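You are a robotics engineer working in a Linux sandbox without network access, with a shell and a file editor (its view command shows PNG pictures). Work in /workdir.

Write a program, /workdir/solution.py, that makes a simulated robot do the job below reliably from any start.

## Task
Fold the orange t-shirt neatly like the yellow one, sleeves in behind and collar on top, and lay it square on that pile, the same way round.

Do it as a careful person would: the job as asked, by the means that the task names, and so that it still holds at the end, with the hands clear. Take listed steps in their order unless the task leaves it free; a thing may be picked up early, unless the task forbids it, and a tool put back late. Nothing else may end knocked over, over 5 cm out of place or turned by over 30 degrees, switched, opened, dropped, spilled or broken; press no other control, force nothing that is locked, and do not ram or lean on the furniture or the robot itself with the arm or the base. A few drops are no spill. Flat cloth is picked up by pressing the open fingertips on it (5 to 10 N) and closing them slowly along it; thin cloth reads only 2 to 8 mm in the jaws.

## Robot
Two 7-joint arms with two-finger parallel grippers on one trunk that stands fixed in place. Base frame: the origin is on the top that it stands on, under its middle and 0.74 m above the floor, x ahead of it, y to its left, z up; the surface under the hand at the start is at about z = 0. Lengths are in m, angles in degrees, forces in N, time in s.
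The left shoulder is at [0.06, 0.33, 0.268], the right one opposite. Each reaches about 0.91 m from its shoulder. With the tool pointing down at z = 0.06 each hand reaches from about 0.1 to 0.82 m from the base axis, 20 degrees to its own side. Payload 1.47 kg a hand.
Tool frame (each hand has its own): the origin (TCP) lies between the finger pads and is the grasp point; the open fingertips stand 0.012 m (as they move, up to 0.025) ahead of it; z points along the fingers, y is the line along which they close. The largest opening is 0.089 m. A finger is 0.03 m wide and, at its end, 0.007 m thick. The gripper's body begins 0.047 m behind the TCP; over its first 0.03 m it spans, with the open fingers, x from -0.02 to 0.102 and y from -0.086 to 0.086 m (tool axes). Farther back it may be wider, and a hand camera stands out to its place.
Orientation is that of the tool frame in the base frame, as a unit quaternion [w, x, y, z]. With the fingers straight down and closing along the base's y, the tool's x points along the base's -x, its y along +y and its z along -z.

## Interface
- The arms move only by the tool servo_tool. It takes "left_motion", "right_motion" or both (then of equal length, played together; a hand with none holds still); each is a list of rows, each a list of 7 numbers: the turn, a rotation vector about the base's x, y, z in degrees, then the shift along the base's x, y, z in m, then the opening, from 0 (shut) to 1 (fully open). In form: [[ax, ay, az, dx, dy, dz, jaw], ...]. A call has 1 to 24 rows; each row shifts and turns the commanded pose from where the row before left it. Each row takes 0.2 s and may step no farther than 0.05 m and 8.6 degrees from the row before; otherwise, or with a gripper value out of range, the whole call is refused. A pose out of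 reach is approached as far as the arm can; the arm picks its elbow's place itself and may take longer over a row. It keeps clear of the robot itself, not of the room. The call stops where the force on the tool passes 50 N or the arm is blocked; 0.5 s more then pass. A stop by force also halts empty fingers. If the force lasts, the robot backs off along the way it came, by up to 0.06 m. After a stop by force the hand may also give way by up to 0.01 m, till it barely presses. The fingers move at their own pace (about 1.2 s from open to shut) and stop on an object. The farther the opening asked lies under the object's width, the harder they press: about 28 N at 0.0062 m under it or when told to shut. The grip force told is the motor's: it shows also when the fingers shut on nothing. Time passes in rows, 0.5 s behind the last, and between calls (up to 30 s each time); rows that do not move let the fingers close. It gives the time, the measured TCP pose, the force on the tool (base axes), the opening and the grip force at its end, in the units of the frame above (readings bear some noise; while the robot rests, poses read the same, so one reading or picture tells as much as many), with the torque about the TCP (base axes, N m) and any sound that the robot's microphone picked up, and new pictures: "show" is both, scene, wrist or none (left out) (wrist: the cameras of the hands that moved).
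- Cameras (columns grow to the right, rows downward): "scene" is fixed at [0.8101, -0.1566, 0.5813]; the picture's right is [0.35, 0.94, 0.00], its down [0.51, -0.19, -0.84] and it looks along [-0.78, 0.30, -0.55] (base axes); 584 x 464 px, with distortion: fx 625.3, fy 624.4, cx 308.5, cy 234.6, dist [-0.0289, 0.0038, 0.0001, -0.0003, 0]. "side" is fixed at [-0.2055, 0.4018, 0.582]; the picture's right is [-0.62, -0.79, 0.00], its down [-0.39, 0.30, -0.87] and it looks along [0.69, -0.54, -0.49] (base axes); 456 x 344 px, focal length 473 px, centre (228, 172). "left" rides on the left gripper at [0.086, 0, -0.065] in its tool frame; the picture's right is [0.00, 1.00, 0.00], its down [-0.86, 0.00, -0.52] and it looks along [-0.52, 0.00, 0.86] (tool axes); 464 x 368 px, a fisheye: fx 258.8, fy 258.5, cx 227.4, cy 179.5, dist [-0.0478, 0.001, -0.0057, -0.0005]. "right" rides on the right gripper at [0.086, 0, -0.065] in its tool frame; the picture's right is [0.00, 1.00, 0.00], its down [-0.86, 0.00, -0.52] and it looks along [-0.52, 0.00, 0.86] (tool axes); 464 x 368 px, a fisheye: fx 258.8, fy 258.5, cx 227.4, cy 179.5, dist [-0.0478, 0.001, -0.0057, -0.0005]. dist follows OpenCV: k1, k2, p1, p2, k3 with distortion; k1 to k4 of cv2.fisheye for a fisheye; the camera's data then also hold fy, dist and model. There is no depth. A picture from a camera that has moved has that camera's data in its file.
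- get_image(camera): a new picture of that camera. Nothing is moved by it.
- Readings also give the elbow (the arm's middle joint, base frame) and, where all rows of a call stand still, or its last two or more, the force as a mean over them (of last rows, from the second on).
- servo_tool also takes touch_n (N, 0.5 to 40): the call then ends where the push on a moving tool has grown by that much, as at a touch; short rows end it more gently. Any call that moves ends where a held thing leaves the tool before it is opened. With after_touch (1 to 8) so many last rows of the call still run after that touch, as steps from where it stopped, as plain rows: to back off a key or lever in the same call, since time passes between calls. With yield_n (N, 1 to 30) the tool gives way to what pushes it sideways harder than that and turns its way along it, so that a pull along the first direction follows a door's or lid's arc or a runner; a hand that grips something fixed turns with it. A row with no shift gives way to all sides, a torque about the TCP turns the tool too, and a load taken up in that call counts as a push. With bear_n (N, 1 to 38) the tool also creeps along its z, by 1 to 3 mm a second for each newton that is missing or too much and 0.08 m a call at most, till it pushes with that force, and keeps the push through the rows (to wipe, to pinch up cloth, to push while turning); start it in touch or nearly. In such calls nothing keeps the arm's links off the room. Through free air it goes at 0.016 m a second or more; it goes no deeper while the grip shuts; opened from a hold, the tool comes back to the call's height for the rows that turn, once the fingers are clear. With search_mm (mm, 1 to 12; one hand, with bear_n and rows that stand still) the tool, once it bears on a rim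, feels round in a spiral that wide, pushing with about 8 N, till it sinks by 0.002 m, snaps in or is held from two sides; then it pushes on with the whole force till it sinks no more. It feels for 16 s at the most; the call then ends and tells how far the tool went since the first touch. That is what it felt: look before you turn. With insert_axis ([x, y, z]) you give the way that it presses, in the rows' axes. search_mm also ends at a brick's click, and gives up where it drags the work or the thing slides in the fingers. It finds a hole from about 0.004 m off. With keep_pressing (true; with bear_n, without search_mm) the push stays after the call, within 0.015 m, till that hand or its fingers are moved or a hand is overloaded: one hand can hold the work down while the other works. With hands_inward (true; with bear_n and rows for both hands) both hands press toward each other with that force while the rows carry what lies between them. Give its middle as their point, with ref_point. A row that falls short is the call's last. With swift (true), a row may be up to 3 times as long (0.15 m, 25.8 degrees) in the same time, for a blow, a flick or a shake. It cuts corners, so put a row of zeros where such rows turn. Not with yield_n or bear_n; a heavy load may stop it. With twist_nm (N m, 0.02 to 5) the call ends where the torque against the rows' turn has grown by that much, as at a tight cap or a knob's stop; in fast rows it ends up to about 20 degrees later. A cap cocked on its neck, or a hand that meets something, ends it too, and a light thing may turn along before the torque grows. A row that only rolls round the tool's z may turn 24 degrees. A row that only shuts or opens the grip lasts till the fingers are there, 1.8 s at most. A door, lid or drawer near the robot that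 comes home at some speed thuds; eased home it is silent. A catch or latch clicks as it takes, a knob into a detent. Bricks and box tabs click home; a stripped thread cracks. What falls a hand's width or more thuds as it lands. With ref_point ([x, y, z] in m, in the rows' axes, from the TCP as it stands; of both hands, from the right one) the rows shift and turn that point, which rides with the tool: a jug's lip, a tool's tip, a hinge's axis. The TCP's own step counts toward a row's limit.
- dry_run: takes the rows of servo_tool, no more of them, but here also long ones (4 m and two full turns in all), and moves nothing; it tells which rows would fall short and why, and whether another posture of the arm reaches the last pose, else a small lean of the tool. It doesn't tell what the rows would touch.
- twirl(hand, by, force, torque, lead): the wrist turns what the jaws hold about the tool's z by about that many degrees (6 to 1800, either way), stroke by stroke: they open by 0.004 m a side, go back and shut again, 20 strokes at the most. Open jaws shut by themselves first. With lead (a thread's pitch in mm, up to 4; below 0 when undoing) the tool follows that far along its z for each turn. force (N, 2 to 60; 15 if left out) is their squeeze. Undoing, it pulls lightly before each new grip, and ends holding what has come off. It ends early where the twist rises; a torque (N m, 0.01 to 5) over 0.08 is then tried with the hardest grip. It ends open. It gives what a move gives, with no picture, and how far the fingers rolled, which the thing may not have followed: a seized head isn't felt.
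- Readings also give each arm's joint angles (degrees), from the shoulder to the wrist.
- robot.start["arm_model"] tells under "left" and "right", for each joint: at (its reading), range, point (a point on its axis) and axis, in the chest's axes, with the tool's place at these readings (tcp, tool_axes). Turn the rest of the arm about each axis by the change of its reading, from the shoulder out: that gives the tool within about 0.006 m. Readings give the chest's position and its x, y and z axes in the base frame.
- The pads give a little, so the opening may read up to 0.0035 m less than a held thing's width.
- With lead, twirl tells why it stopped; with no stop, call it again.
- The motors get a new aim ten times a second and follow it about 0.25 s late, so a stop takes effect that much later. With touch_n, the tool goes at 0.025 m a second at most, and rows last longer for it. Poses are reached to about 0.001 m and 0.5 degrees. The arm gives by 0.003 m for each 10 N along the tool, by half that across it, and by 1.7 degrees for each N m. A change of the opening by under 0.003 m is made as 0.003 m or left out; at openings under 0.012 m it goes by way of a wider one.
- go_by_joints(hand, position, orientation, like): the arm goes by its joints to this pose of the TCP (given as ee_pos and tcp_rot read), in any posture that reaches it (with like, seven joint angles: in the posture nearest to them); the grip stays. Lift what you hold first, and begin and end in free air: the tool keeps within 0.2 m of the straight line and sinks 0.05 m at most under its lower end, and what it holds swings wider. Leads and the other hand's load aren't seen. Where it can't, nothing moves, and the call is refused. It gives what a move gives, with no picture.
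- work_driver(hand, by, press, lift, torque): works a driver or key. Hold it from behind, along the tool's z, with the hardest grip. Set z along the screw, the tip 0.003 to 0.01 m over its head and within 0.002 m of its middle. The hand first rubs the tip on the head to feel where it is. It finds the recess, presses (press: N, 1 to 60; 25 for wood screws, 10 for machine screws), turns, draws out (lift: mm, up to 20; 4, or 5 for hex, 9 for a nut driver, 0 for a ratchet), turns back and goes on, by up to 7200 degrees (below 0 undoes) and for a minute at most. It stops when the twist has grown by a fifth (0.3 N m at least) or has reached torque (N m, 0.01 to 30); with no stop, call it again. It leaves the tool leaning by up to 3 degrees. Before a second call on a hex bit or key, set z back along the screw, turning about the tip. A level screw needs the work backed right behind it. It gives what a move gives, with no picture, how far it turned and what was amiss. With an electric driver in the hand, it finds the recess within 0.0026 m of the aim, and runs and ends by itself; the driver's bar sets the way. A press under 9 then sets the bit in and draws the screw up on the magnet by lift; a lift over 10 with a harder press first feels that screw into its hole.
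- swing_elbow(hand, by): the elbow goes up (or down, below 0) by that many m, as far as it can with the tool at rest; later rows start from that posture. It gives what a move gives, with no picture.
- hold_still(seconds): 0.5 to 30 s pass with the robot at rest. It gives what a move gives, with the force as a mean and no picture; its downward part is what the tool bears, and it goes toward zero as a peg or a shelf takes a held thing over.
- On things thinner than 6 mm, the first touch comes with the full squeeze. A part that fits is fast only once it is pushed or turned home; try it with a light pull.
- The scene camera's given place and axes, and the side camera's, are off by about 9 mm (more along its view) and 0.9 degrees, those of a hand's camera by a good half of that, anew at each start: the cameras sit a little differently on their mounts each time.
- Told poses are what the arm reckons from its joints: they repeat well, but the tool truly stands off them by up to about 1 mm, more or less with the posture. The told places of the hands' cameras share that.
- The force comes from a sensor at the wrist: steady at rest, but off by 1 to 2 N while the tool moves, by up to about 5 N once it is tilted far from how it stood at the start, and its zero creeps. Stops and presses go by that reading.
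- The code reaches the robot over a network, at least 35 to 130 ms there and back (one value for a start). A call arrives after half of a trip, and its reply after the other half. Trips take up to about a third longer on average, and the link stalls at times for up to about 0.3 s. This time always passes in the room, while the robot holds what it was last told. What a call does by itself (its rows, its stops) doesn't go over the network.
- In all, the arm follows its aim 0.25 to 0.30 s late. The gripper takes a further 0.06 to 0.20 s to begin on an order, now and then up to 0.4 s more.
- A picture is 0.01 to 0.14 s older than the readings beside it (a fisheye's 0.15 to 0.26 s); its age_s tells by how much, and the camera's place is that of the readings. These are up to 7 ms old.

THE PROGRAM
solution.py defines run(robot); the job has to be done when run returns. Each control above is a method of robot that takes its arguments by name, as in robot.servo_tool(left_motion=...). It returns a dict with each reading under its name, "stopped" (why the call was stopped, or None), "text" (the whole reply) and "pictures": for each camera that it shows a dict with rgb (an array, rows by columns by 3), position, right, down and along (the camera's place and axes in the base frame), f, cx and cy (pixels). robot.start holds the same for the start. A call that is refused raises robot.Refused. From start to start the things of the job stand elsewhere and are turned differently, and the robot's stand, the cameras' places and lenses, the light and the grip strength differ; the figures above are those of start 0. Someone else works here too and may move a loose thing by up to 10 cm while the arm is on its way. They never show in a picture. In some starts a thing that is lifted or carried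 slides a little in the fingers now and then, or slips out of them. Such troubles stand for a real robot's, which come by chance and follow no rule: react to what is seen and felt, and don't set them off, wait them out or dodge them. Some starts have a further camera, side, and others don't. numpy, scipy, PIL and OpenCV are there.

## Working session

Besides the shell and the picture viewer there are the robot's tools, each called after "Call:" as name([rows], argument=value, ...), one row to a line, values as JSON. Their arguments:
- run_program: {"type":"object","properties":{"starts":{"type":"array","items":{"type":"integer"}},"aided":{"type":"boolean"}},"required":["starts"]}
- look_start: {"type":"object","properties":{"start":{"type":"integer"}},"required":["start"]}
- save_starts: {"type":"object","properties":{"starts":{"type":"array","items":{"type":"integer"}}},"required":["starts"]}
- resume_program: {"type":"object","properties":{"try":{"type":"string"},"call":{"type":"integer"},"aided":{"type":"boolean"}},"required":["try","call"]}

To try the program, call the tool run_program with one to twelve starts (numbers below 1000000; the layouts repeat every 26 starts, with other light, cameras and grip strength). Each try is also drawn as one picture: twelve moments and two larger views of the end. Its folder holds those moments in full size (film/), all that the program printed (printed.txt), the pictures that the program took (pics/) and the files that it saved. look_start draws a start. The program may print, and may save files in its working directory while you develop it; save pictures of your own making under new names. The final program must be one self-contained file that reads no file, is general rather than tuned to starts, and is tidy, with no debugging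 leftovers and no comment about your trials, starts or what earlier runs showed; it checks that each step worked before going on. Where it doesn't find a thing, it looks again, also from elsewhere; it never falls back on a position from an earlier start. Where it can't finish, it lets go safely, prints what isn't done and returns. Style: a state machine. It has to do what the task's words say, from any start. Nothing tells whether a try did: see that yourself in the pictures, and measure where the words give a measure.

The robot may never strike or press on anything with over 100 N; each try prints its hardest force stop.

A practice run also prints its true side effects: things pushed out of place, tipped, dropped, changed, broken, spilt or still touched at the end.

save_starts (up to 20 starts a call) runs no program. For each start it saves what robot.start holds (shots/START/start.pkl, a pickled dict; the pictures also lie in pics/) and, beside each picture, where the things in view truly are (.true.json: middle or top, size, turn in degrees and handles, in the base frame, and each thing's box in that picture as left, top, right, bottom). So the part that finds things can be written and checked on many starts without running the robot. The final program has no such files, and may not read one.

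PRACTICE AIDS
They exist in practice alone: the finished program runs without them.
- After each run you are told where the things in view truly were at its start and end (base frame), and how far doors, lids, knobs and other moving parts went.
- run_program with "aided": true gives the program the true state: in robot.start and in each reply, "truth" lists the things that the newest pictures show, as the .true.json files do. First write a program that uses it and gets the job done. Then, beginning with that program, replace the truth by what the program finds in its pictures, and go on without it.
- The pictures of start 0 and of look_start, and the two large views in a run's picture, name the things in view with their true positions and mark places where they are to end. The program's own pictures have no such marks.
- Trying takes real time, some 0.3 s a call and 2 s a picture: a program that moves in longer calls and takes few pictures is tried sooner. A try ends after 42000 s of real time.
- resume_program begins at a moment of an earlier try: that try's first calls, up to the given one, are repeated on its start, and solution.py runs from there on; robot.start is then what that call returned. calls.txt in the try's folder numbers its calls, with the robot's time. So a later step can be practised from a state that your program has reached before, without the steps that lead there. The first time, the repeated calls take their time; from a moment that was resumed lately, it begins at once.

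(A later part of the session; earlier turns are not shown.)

```bash
cd /workdir && cat src/9_job.py
```

```text
# --------------------------------------------------------------------------------------- the job

TIME_LIMIT = 4000.0
TIME_TO_REDO = 900.0
MOST_SETBACKS = 12  # in a row
MOST_TOWS = 4  # in the course of one folding
MOST_SHIFTS = 2  # between two hangs
NOT_BEGUN = "the shirt is not folded and not on the pile"
SLIMNESS = 0.025  # by so much the shirt is folded narrower than the pile, since it spreads as it is moved
HEM_SLACK, SLEEVE_SLACK = -0.009, 0.009  # how far short of its mirror image a corner or a sleeve is put down


class Job:
    """A state machine: each state checks what the last one left, does one step and names the state to follow."""

    def __init__(self, robot):
        self.arms = Arms(robot)
        self.eyes = Eyes(self.arms)
        self.hands = Hands(self.arms, self.eyes)
        self.pile = self.pile_top = self.planner = self.shape = self.fit = None
        self.piece = None  # the frame of the partly folded shirt
        self.tows, self.after_tow = [], None  # the ways to pull it to a better place, and the state to go on with there
        self.stuck = False  # whether the arms could not go on with it where it lies
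        self.history = []  # the grips of the hangs since the shirt was last in disorder
        self.gripped = None  # the frame at which the last hang ended
        self.laid = None  # the direction in which it should have left the shirt
        self.folded = []  # its sides that are folded in
        self.towings = self.shiftings = self.setbacks = self.snags = 0
        self.undone = NOT_BEGUN
        self.random = np.random.default_rng(1)

    def prepare(self):
        """Find the shirt and the pile, and trim the cameras."""
        self.arms.rise(0.38)
        self.eyes.survey()
        room = self.eyes.room
        self.eyes.calibrate((room.middle(room.shirt) + room.middle(room.pile)) / 2)
        return self.gauge

    def gauge(self):
        """Feel how high the pile is."""
        self.eyes.survey()
        room = self.eyes.room
        places = room.grid.xy[room.grid.grown(room.pile, -0.05)]
        if not len(places):
            raise Setback("the pile is not to be seen")
        self.pile_top = self.hands.feel(places[::len(places) // 6 + 1])
        log("felt", self.pile_top)  #DEV
        if self.pile_top < 0.008:
            raise Setback("the pile was not where it had been seen")
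        return self.inspect

    def take_stock(self):
        """Map the room anew, and measure the pile unless the shirt covers it where it stood."""
        self.eyes.survey(self.pile)
        if not self.eyes.room.pile_covered:
            self.pile = self.eyes.pile(self.pile_top)
        self.eyes.room.add_pile(self.pile)
        if not (self.planner and self.planner.holds_for(self.eyes.room, self.pile)):
            self.planner = Planner(self.eyes.room, self.pile)

    def inspect(self):
        """Tell whether the shirt lies flat and face down, at a place where it can be folded."""
        self.take_stock()
        room = self.eyes.room
        before, middle = self.shape, room.middle(room.shirt)
        self.shape = self.eyes.shirt(middle, 0.005 + room.height(middle))
        if self.snags and before and norm(self.shape.middle - before.middle) > 0.03:
            self.history, self.laid = [], None
        self.fit = fit = self.shape.fit(self.laid)
        keep("look", shape_image(self.shape, fit))  #DEV
        stash("look", self.shape, fit=(fit.frame, fit.scale), room={k: v.astype(np.float16) if getattr(v, "dtype", 0) == np.float32 else v for k, v in vars(self.eyes.room).items() if k != "solid" and (k != "space" or not before)}, pile=(self.pile.frame, self.pile.width, self.pile.length))  #DEV
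        log("fit", fit.frame, fit.scale, fit.score, fit.cover, np.array(fit.sleeves) * 1e4, "print", self.shape.shows_print, np.array([v for k, v in sorted(fit.parts.items())]).round(1), "foldcost", self.planner.fold_cost(fit.frame)[0])  #DEV
        if self.lies_flat() and not self.shape.shows_print and self.planner.accepts(fit.frame):
            self.folded, self.history, self.laid, self.towings, self.stuck = [], [], None, 0, False
            return self.fold_side
        if self.arms.time > TIME_LIMIT:
            return None
        if self.snags > 1 and len(self.shifts()):
            return self.shift
        return self.spread if self.snags < 2 + (fit.score > 0.6) else self.fetch

    def lies_flat(self):
        return self.fit.is_flat(self.history.count("hem"))

    def in_a_row(self, grip):
        return len(list(itertools.takewhile(grip.__eq__, self.history[::-1])))

    def grips(self):
        """Pairs of places to hang the shirt by: the kind of grip, the places, and a doubt."""
        shape, fit = self.shape, self.fit
        in_vain = 0 if self.lies_flat() else self.in_a_row("hem")
        if fit.shows_hem():
            for inward in itertools.product((0, 1), repeat=2):
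                corners = on_table(fit.frame, (HANGS["hem"][0][0] * fit.scale[0] - DEEPER * np.array(inward)) * (1, -1), -0.01)
                yield "hem", [shape.inside(corner, EDGE_INSET) for corner in corners], 12 * in_vain + DEEP_COST * sum(inward)
        if fit.shows_shoulders():
            corners = on_table(fit.frame, np.array([1, -1]) * 0.13, 0.362 * fit.scale[1])
            yield "shoulders", [shape.inside(corner, 0.012) for corner in corners], 16
        if len(self.shifts()) and in_vain < 3:
            return
        if self.history:
            edges = [(a, b, doubt + 60 * max(0.35 + in_frame(self.gripped, (a + b) / 2)[1], 0)) for a, b, doubt in shape.edges()]
            for a, b, doubt in sorted(edges, key=lambda edge: edge[2])[:4 + 2 * self.snags]:
                ends = a + 0.017 * unit(b - a), b + 0.017 * unit(a - b)
                doubt += 5 + 30 * (fit.score > 0.7) + 70 * (self.in_a_row("edge") > 2)
                yield "edge", [shape.inside(end, EDGE_INSET + 0.002) for end in ends], doubt
        tips = [shape.inside(corner, 0.015) for corner in shape.corners()]
        pairs = sorted(itertools.combinations(tips, 2), key=lambda pair: -norm(pair[0] - pair[1]))
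        for rank, (a, b) in enumerate(pairs[:4 + 3 * self.snags]):
            yield "tips", [a, b], 50 + 5 * rank + 30 * (fit.score > 0.7)

    def hang_plans(self):
        """Ways to hang and lay the shirt, the most promising first."""
        room, planner, face = self.eyes.room, self.planner, self.shape.face
        options = []
        for (grip, places, doubt), (side, turns) in itertools.product(self.grips(), HOLDS):
            pick = pair_at(*places[::side], PINCH_Z + room.height(places))
            strained = least_cost(room, [[pair_stance(pick, turns, 1.0)]], (1.0,), HANG_CARE)[0]
            if pick[4] < 0.06 or strained >= BLOCKED:
                continue
            doubt += strained + 400 * room.height(places) + 15 * room.on_brink(places) + self.random.uniform(0, 8 * self.snags)
            sides, choices = (((side * face, -side * face), planner.choices(side * face, turns)) if GRIPS[grip] == "hem"
                              else ((1, -1), planner.blind_choices(turns)))
            for laid_side, costs in zip(sides, choices):
                options += [(doubt + costs[place], grip, pick, laid_side, turns, planner.frames[place])
                            for place in planner.best_places(costs)]
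        for cost, grip, pick, side, turns, frame in sorted(options, key=lambda option: option[0]):
            course = planner.course(frame, GRIPS[grip], side)
            over = np.r_[(2 * pick[:2] + course[0, :2]) / 3, course[0, 2], (2 * pick[3] + course[0, 3]) / 3, pick[4]]
            yield *self.hands.hanging(cost, pick, over, course, turns), grip, frame

    def spread(self):
        """Hang the shirt from both hands and lay it out again."""
        course, grip, frame = self.hands.hang(self.hang_plans())
        self.planner.tried(frame)
        self.gripped = np.r_[course[-1, :2], bearing((course[-1] - course[0])[:2])]
        self.laid = None if grip == "edge" else self.gripped[2] + 180 * (grip == "hem")
        self.history.append(grip)
        self.setbacks = self.snags = self.shiftings = 0
        return self.inspect

    def shifts(self):
        """The ways to draw the shirt along the table that may still help to get at its hem."""
        return self.planner.shifts(self.fit.frame, self.shape.face) if self.fit.shows_hem() and self.shiftings < MOST_SHIFTS else ()

    def shift(self):
        """Where the hem shows but both hands cannot take it, draw the shirt a little way with one, keeping it spread."""
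        shape, room, way, options = self.shape, self.eyes.room, self.shifts()[0], []
        self.shiftings += 1
        aside = in_frame([*shape.middle, bearing(way)], shape.rim)[0]
        for offset in (0, 0.04, -0.04, 0.08, -0.08):
            start = shape.inside(shape.tip(way, shape.rim[abs(aside - offset) < 0.01]), 0.015)
            end = start + way + 0.015 * unit(way)
            move = np.r_[start, PINCH_Z + room.height(start)], np.r_[end, LAY_Z + room.height(end)], 0.02
            options.append((100 * abs(offset) + 15 * room.on_brink([start, end]), move))
        self.hands.drag(options)
        self.shape, self.snags = None, 0
        return self.inspect

    def fetch(self):
        """Where both hands cannot get at the shirt, pull it to the roomiest place with one."""
        shape, room, frames = self.shape, self.eyes.room, self.planner.frames
        if not len(frames):
            raise Setback("there is no room to spread the shirt")
        middles = on_table(frames, 0, 0.21)
        goal = middles[np.argmin(self.planner.cramped(frames) + 20 * norm(middles - (0.38, 0)))]
        tips = [shape.inside(corner, 0.015) for corner in shape.corners()]
        start = max(tips, key=lambda tip: min(room.grid.read(room.floor, tip), 0.1) + self.random.uniform(0, 0.03))
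        self.snags, self.history, self.laid = 0, [], None
        self.hands.drag([(0, (np.r_[start, PINCH_Z + room.height(start)], np.r_[goal + 0.1 * unit(goal - start), 0.06], 0.3))])
        return self.inspect

    def side_shows(self, side):
        """Look at the spread shirt again, and tell whether the sleeve on this side still lies out."""
        self.shape = self.eyes.shirt(on_table(self.fit.frame, 0, 0.21))
        self.fit = fit = self.shape.refined(self.fit.frame, self.fit.scale, self.folded)
        log("side", fit.frame, fit.scale, fit.score, np.array(fit.sleeves) * 1e4, "extents", [[round(1000 * self.shape.reach(fit.frame, s, u - 0.01, u + 0.01)) for u in (0.02, 0.08, 0.14, 0.2, 0.26, 0.32, 0.36)] for s in (1, -1)], in_frame(fit.frame, self.shape.rim)[1].min(), in_frame(fit.frame, self.shape.rim)[1].max())  #DEV
        self.piece = fit.frame
        keep("flap", shape_image(self.shape, fit))  #DEV
        stash("flap", self.shape, fit=(fit.frame, fit.scale))  #DEV
        return fit.score > 0.5 and self.shape.reach(fit.frame, side, 0.25, 0.33) > BODY_HALF - 0.01

    def inward(self, side, place, slack):
        """The move that takes the cloth at a place over the line along which this side is to be folded."""
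        start = self.shape.inside(place, EDGE_INSET + 0.001 + 0.3 * self.eyes.room.height(place))  # what lies higher seems farther out
        across, along = in_frame(self.fit.frame, start)
        if -side in self.folded:
            first = np.median([self.shape.reach(self.fit.frame, -side, u, u + 0.02) for u in np.arange(0.04, 0.34, 0.03)])
            slack += np.clip(self.pile.width - SLIMNESS - 2 * first, -0.016, 0.016)
        end = on_table(self.fit.frame, side * (self.pile.width + slack) - across, along)
        log("flap", side, across, along, "to", in_frame(self.fit.frame, end)[0])  #DEV
        return np.r_[start, PINCH_Z + self.eyes.room.height(start)], np.r_[end, LAY_Z + 0.002], 0.38 * norm(end - start)

    def sleeve_moves(self, side):
        """Moves that fold the sleeve in, each with a doubt: a grip had best be at its end and off the pile's brink."""
        frame, rim, room = self.fit.frame, self.shape.rim, self.eyes.room
        along = in_frame(frame, rim)[1]
        cuff = self.shape.tip(heading(frame[2] + side * 80), rim[(along > 0.25) & (along < 0.33)])
        moves = []
        for back, aside, doubt in ((0, 0, 0), (0, 0.025, 5), (0, -0.025, 5), (DEEPER, 0, DEEP_COST)):
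            move = self.inward(side, on_table([*cuff, frame[2]], -side * back, aside), SLEEVE_SLACK)
            moves.append((doubt + 15 * room.on_brink(move[0][:2]) + 5 * self.setbacks * self.random.uniform(), move))
        return moves

    def fold_side(self):
        """Take a corner of the hem and the sleeve above it, and fold that side over onto the back."""
        side = -self.folded[0] if self.folded else 1
        if not self.side_shows(side):
            return self.inspect
        frame = self.fit.frame
        reaches = [self.shape.reach(frame, side, 0.01 + deeper, 0.05 + deeper) for deeper in (0, DEEPER)]
        if reaches[0] < BODY_HALF - 0.025:
            return self.inspect
        corner, above = (self.inward(side, on_table(frame, side * reach, 0.019 + deeper), HEM_SLACK)
                         for reach, deeper in zip(reaches, (0, DEEPER)))
        try:
            self.hands.fold([(doubt, [corner, sleeve]) for doubt, sleeve in self.sleeve_moves(side)], FLAP_CARE)
        except OutOfReach:
            self.hands.drag([(0, corner), (DEEP_COST, above)], folding=True)
            self.folded.append(side)
            return self.fold_sleeve
        self.folded.append(side)
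        return self.halve if len(self.folded) == 2 else self.fold_side

    def fold_sleeve(self):
        """Where there is no room for both hands, one folds the sleeve in after the corner."""
        side = self.folded[-1]
        if not self.side_shows(side):
            return self.inspect
        self.hands.drag(self.sleeve_moves(side), folding=True)
        return self.halve if len(self.folded) == 2 else self.fold_side

    def halve(self):
        """Fold the hem up to the shoulders."""
        shape = self.eyes.shirt(on_table(self.piece, 0, 0.21), 0.01)
        box = Box(shape, self.piece[2])
        length = box.length + box.proud[0]
        log("strip", box.frame, box.width, box.length, box.fill, box.proud, "extents", [[round(1000 * shape.reach(box.frame, s, u - 0.01, u + 0.01)) for u in (0.02, 0.08, 0.14, 0.2, 0.26, 0.32, 0.36)] for s in (1, -1)])  #DEV
        keep("strip", shape_image(shape, box=box))  #DEV
        stash("strip", shape, frame=box.frame)  #DEV
        if not self.promising(box, BODY_LENGTH):
            return self.inspect
        if self.worth_towing(box.frame, BODY_LENGTH, self.planner.strip_cost):
            self.after_tow = self.halve
            return self.tow
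        crease = length - self.pile.length - 0.008
        across = np.array([side * max(shape.reach(box.frame, side, 0.01, 0.04) - 0.016, 0.062) for side in (1, -1)])
        options = []
        for (inset, doubt), (height, flatness) in itertools.product(((0.008, 0), (0.008 + DEEPER, DEEP_COST)), ((0.135, 0), (0.09, 10))):
            starts = on_table(box.frame, across, [max(shape.begins(box.frame, place), 0) + inset for place in across])
            ends = starts + (min(2 * crease - inset, length - 0.03) - inset) * heading(box.frame[2])
            options.append((doubt + flatness, [(np.r_[start, PINCH_Z + 0.002], np.r_[end, 0.05], height - inset / 2)
                                               for start, end in zip(starts, ends)]))
        self.hands.fold(options, PACKET_CARE / 2)
        self.piece, self.stuck, self.setbacks = np.r_[on_table(box.frame, 0, crease), box.frame[2]], False, 0
        return self.stack

    def worth_towing(self, frame, length, cost_of):
        """Whether a partly folded shirt had better be pulled elsewhere; if so, note the best ways."""
        here = BLOCKED if self.stuck else min(cost_of(frame[None])[0], BLOCKED)
        if here < 2 * TOW_COST or self.towings >= MOST_TOWS:
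            return False
        costs, courses = self.planner.tow_costs(frame[None], length, cost_of)[:, 0], list(tow_courses(length))
        self.tows = [(costs[k], towing(placed(frame[None], courses[k])[0])) for k in np.argsort(costs)[:6] if costs[k] < here]
        log("tows", here, np.sort(costs)[:6].round())  #DEV
        return bool(self.tows)

    def tow(self):
        """Pull the partly folded shirt by its near end to where both hands can go on with it."""
        self.towings += 1
        self.piece, self.stuck = self.hands.tow(self.tows), False
        return self.after_tow

    def promising(self, box, length):
        """Whether a partly folded shirt, meant to be this long, can still turn out neat."""
        return (-0.045 < box.width - self.pile.width < 0.03 and abs(box.length - length) < 0.045
                and box.proud[1:].max() < 0.03 and box.fill > 0.9)

    def packet(self):
        """Look at the room and at the halved shirt again, and give the rectangle that it fills."""
        self.take_stock()
        shape = self.eyes.shirt(on_table(self.piece, 0, 0.11), 0.012)
        box = Box(shape, self.piece[2], 25)
        log("packet", box.frame, box.width, box.length, box.fill, box.proud)  #DEV
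        keep("packet", shape_image(shape, box=box))  #DEV
        stash("packet", shape, frame=self.piece)  #DEV
        return box

    def stack(self):
        """Take the folded shirt by its folded edge and turn it over: onto the pile, or else onto the table near it."""
        box, planner = self.packet(), self.planner
        if not self.promising(box, self.pile.length):
            return self.inspect
        if self.worth_towing(box.frame, PACKET_LENGTH, planner.packet_cost):
            self.after_tow = self.stack
            return self.tow
        half = max(box.width / 2 - 0.016, 0.062)
        for costs, berth in sorted(planner.berths, key=lambda option: planner.pick_cost(box.frame[None], option[0])[0])[:3]:
            plans = []
            for cost, (side, turns) in zip(costs, CLOSE_HOLDS):
                pick, course = pair_on(box.frame, side * half, PACKET_INSET, PINCH_Z + 0.006), berth.landing(-side, half)
                plans.append(self.hands.hanging(min(cost, BLOCKED) / 2, pick, pair_on(box.frame, side * half, 0.09, course[0, 2]),
                                                course, turns))
            try:
                self.hands.carry(plans)
            except OutOfReach:
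                continue
            self.piece, self.setbacks = berth.frame, 0
            return self.check if isinstance(berth, Pile) else self.haul
        raise OutOfReach("the arms cannot bring the folded shirt to the pile")

    def haul(self):
        """Pull the shirt, which now lies the right way up, from the table onto the pile."""
        box = self.packet()
        if not self.promising(box, self.pile.length) or sharpness(haul_courses(box.frame, self.pile.frame))[0] > 2.5:
            return self.inspect
        self.hands.tow([(0, self.pile.hauling(box.frame))])
        return self.check

    def flaws(self):
        """What may be wrong with the shirt on the pile, each as a share of what passes as neat."""
        pile = self.pile
        shape = self.eyes.shirt(pile.middle, pile.top + 0.01)
        box = Box(shape, pile.frame[2])
        across, along = in_frame(pile.frame, shape.rim)
        beyond = np.array([along.max() - pile.length, across.max() - pile.width / 2, -along.min(), -across.min() - pile.width / 2])
        motif = np.array(in_frame(box.frame, shape.print_cells if shape.shows_print else shape.cells))
        astray = pile.outside(shape.yellow_cells)
        log("result", np.array(in_frame(self.pile.frame, box.frame[:2])), wrap(box.frame[2] - self.pile.frame[2]), box.width, box.length, box.fill, box.proud, "beyond", beyond, "motif", (motif[0].min() + motif[0].max()) / 2, motif[1].mean(), "astray", astray[astray < 0.12].max(initial=0))  #DEV
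        keep("result", shape_image(shape, box=self.pile))  #DEV
        stash("result", shape, pile=dict(frame=pile.frame, width=pile.width, length=pile.length))  #DEV
        return {"it stands out over the pile": beyond.max() / 0.014,
                "it lies short of the pile's edge": -(beyond - np.maximum(box.proud - pile.box.proud, 0)).min() / 0.022,
                "its size is not the pile's": abs(beyond[:2] + beyond[2:]).max() / 0.021,
                "a part of it sticks out": (box.proud - (0.004, 0, 0, 0)).max() / 0.014,
                "it is not square": max(abs(wrap(box.frame[2] - pile.frame[2])) / 5, (1 - box.fill) / 0.05),
                "its front is not on top": 2.0 * (not shape.shows_print),
                "its collar is not in the middle": max(motif[1].mean() / 0.08, abs(motif[0].min() + motif[0].max()) / 0.04),
                "the pile has been moved from under it": astray[astray < 0.12].max(initial=0) / 0.025}

    def check(self):
        """Measure the shirt against the pile under it. If it is not neat, begin again while that is likely to do better."""
        flaws = self.flaws()
        self.undone = "; ".join(flaw for flaw, share in flaws.items() if share > 1)
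        log("verdict", self.undone or "NEAT", np.array(list(flaws.values())).round(2))  #DEV
        spare = TIME_LIMIT - self.arms.time
        if spare < TIME_TO_REDO or max(flaws.values()) <= np.interp(spare / TIME_TO_REDO, (1, 2.5), (1.3, 1)):
            return None
        self.undone = NOT_BEGUN
        return self.inspect

    def let_go(self):
        """Lower what the hands hold, open them and lift them clear."""
        arms = self.arms
        shut = [hand for hand in (0, 1) if arms.jaws[hand] < 0.05]
        if shut:
            low = arms.poses.copy()
            low[shut, 2] = np.minimum(low[shut, 2], 0.1)
            leg = between(arms.poses, low, 12)
            arms.move([leg[:max(np.cumprod(strain(self.eyes.room, leg) < 2 * BLOCKED).sum(), 1)]], touch_n=8)
            arms.grip(shut, (0.4, 0.4))
        arms.rise(0.14)

    def after_setback(self, state, setback):
        """The state to go on with. A step that looks before it acts is tried again, unless that seems to be in vain."""
        self.let_go()
        self.setbacks += 1
        if self.setbacks > MOST_SETBACKS:
            self.undone += f" ({setback})"
            return None
        if state in (self.prepare, self.gauge, self.inspect):
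            return state
        if state == self.spread and isinstance(setback, OutOfReach) and len(self.shifts()):
            return self.shift
        if state in (self.spread, self.shift, self.fetch):
            self.snags += 1
            return self.inspect
        if state == self.tow:
            return self.after_tow
        if isinstance(setback, OutOfReach) and state in (self.halve, self.stack) and not self.stuck:
            self.stuck = True
        elif isinstance(setback, OutOfReach) or self.setbacks > 3:
            self.planner.shun(self.fit.frame)
            return self.inspect
        return state

    def run(self):
        state = self.prepare
        while state:
            log("STATE", state.__name__, self.arms.time)  #DEV
            try:
                state = state()
            except (Setback, self.arms.robot.Refused, ValueError) as setback:  # the last, where a picture leaves nothing to measure
                log("SETBACK", setback, "" if isinstance(setback, Setback) else __import__("traceback").format_exc())  #DEV
                state = self.after_setback(state, setback)
        print("Not done: " + self.undone if self.undone else "The shirt lies folded on the pile.")


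def run(robot):
    Job(robot).run()
```

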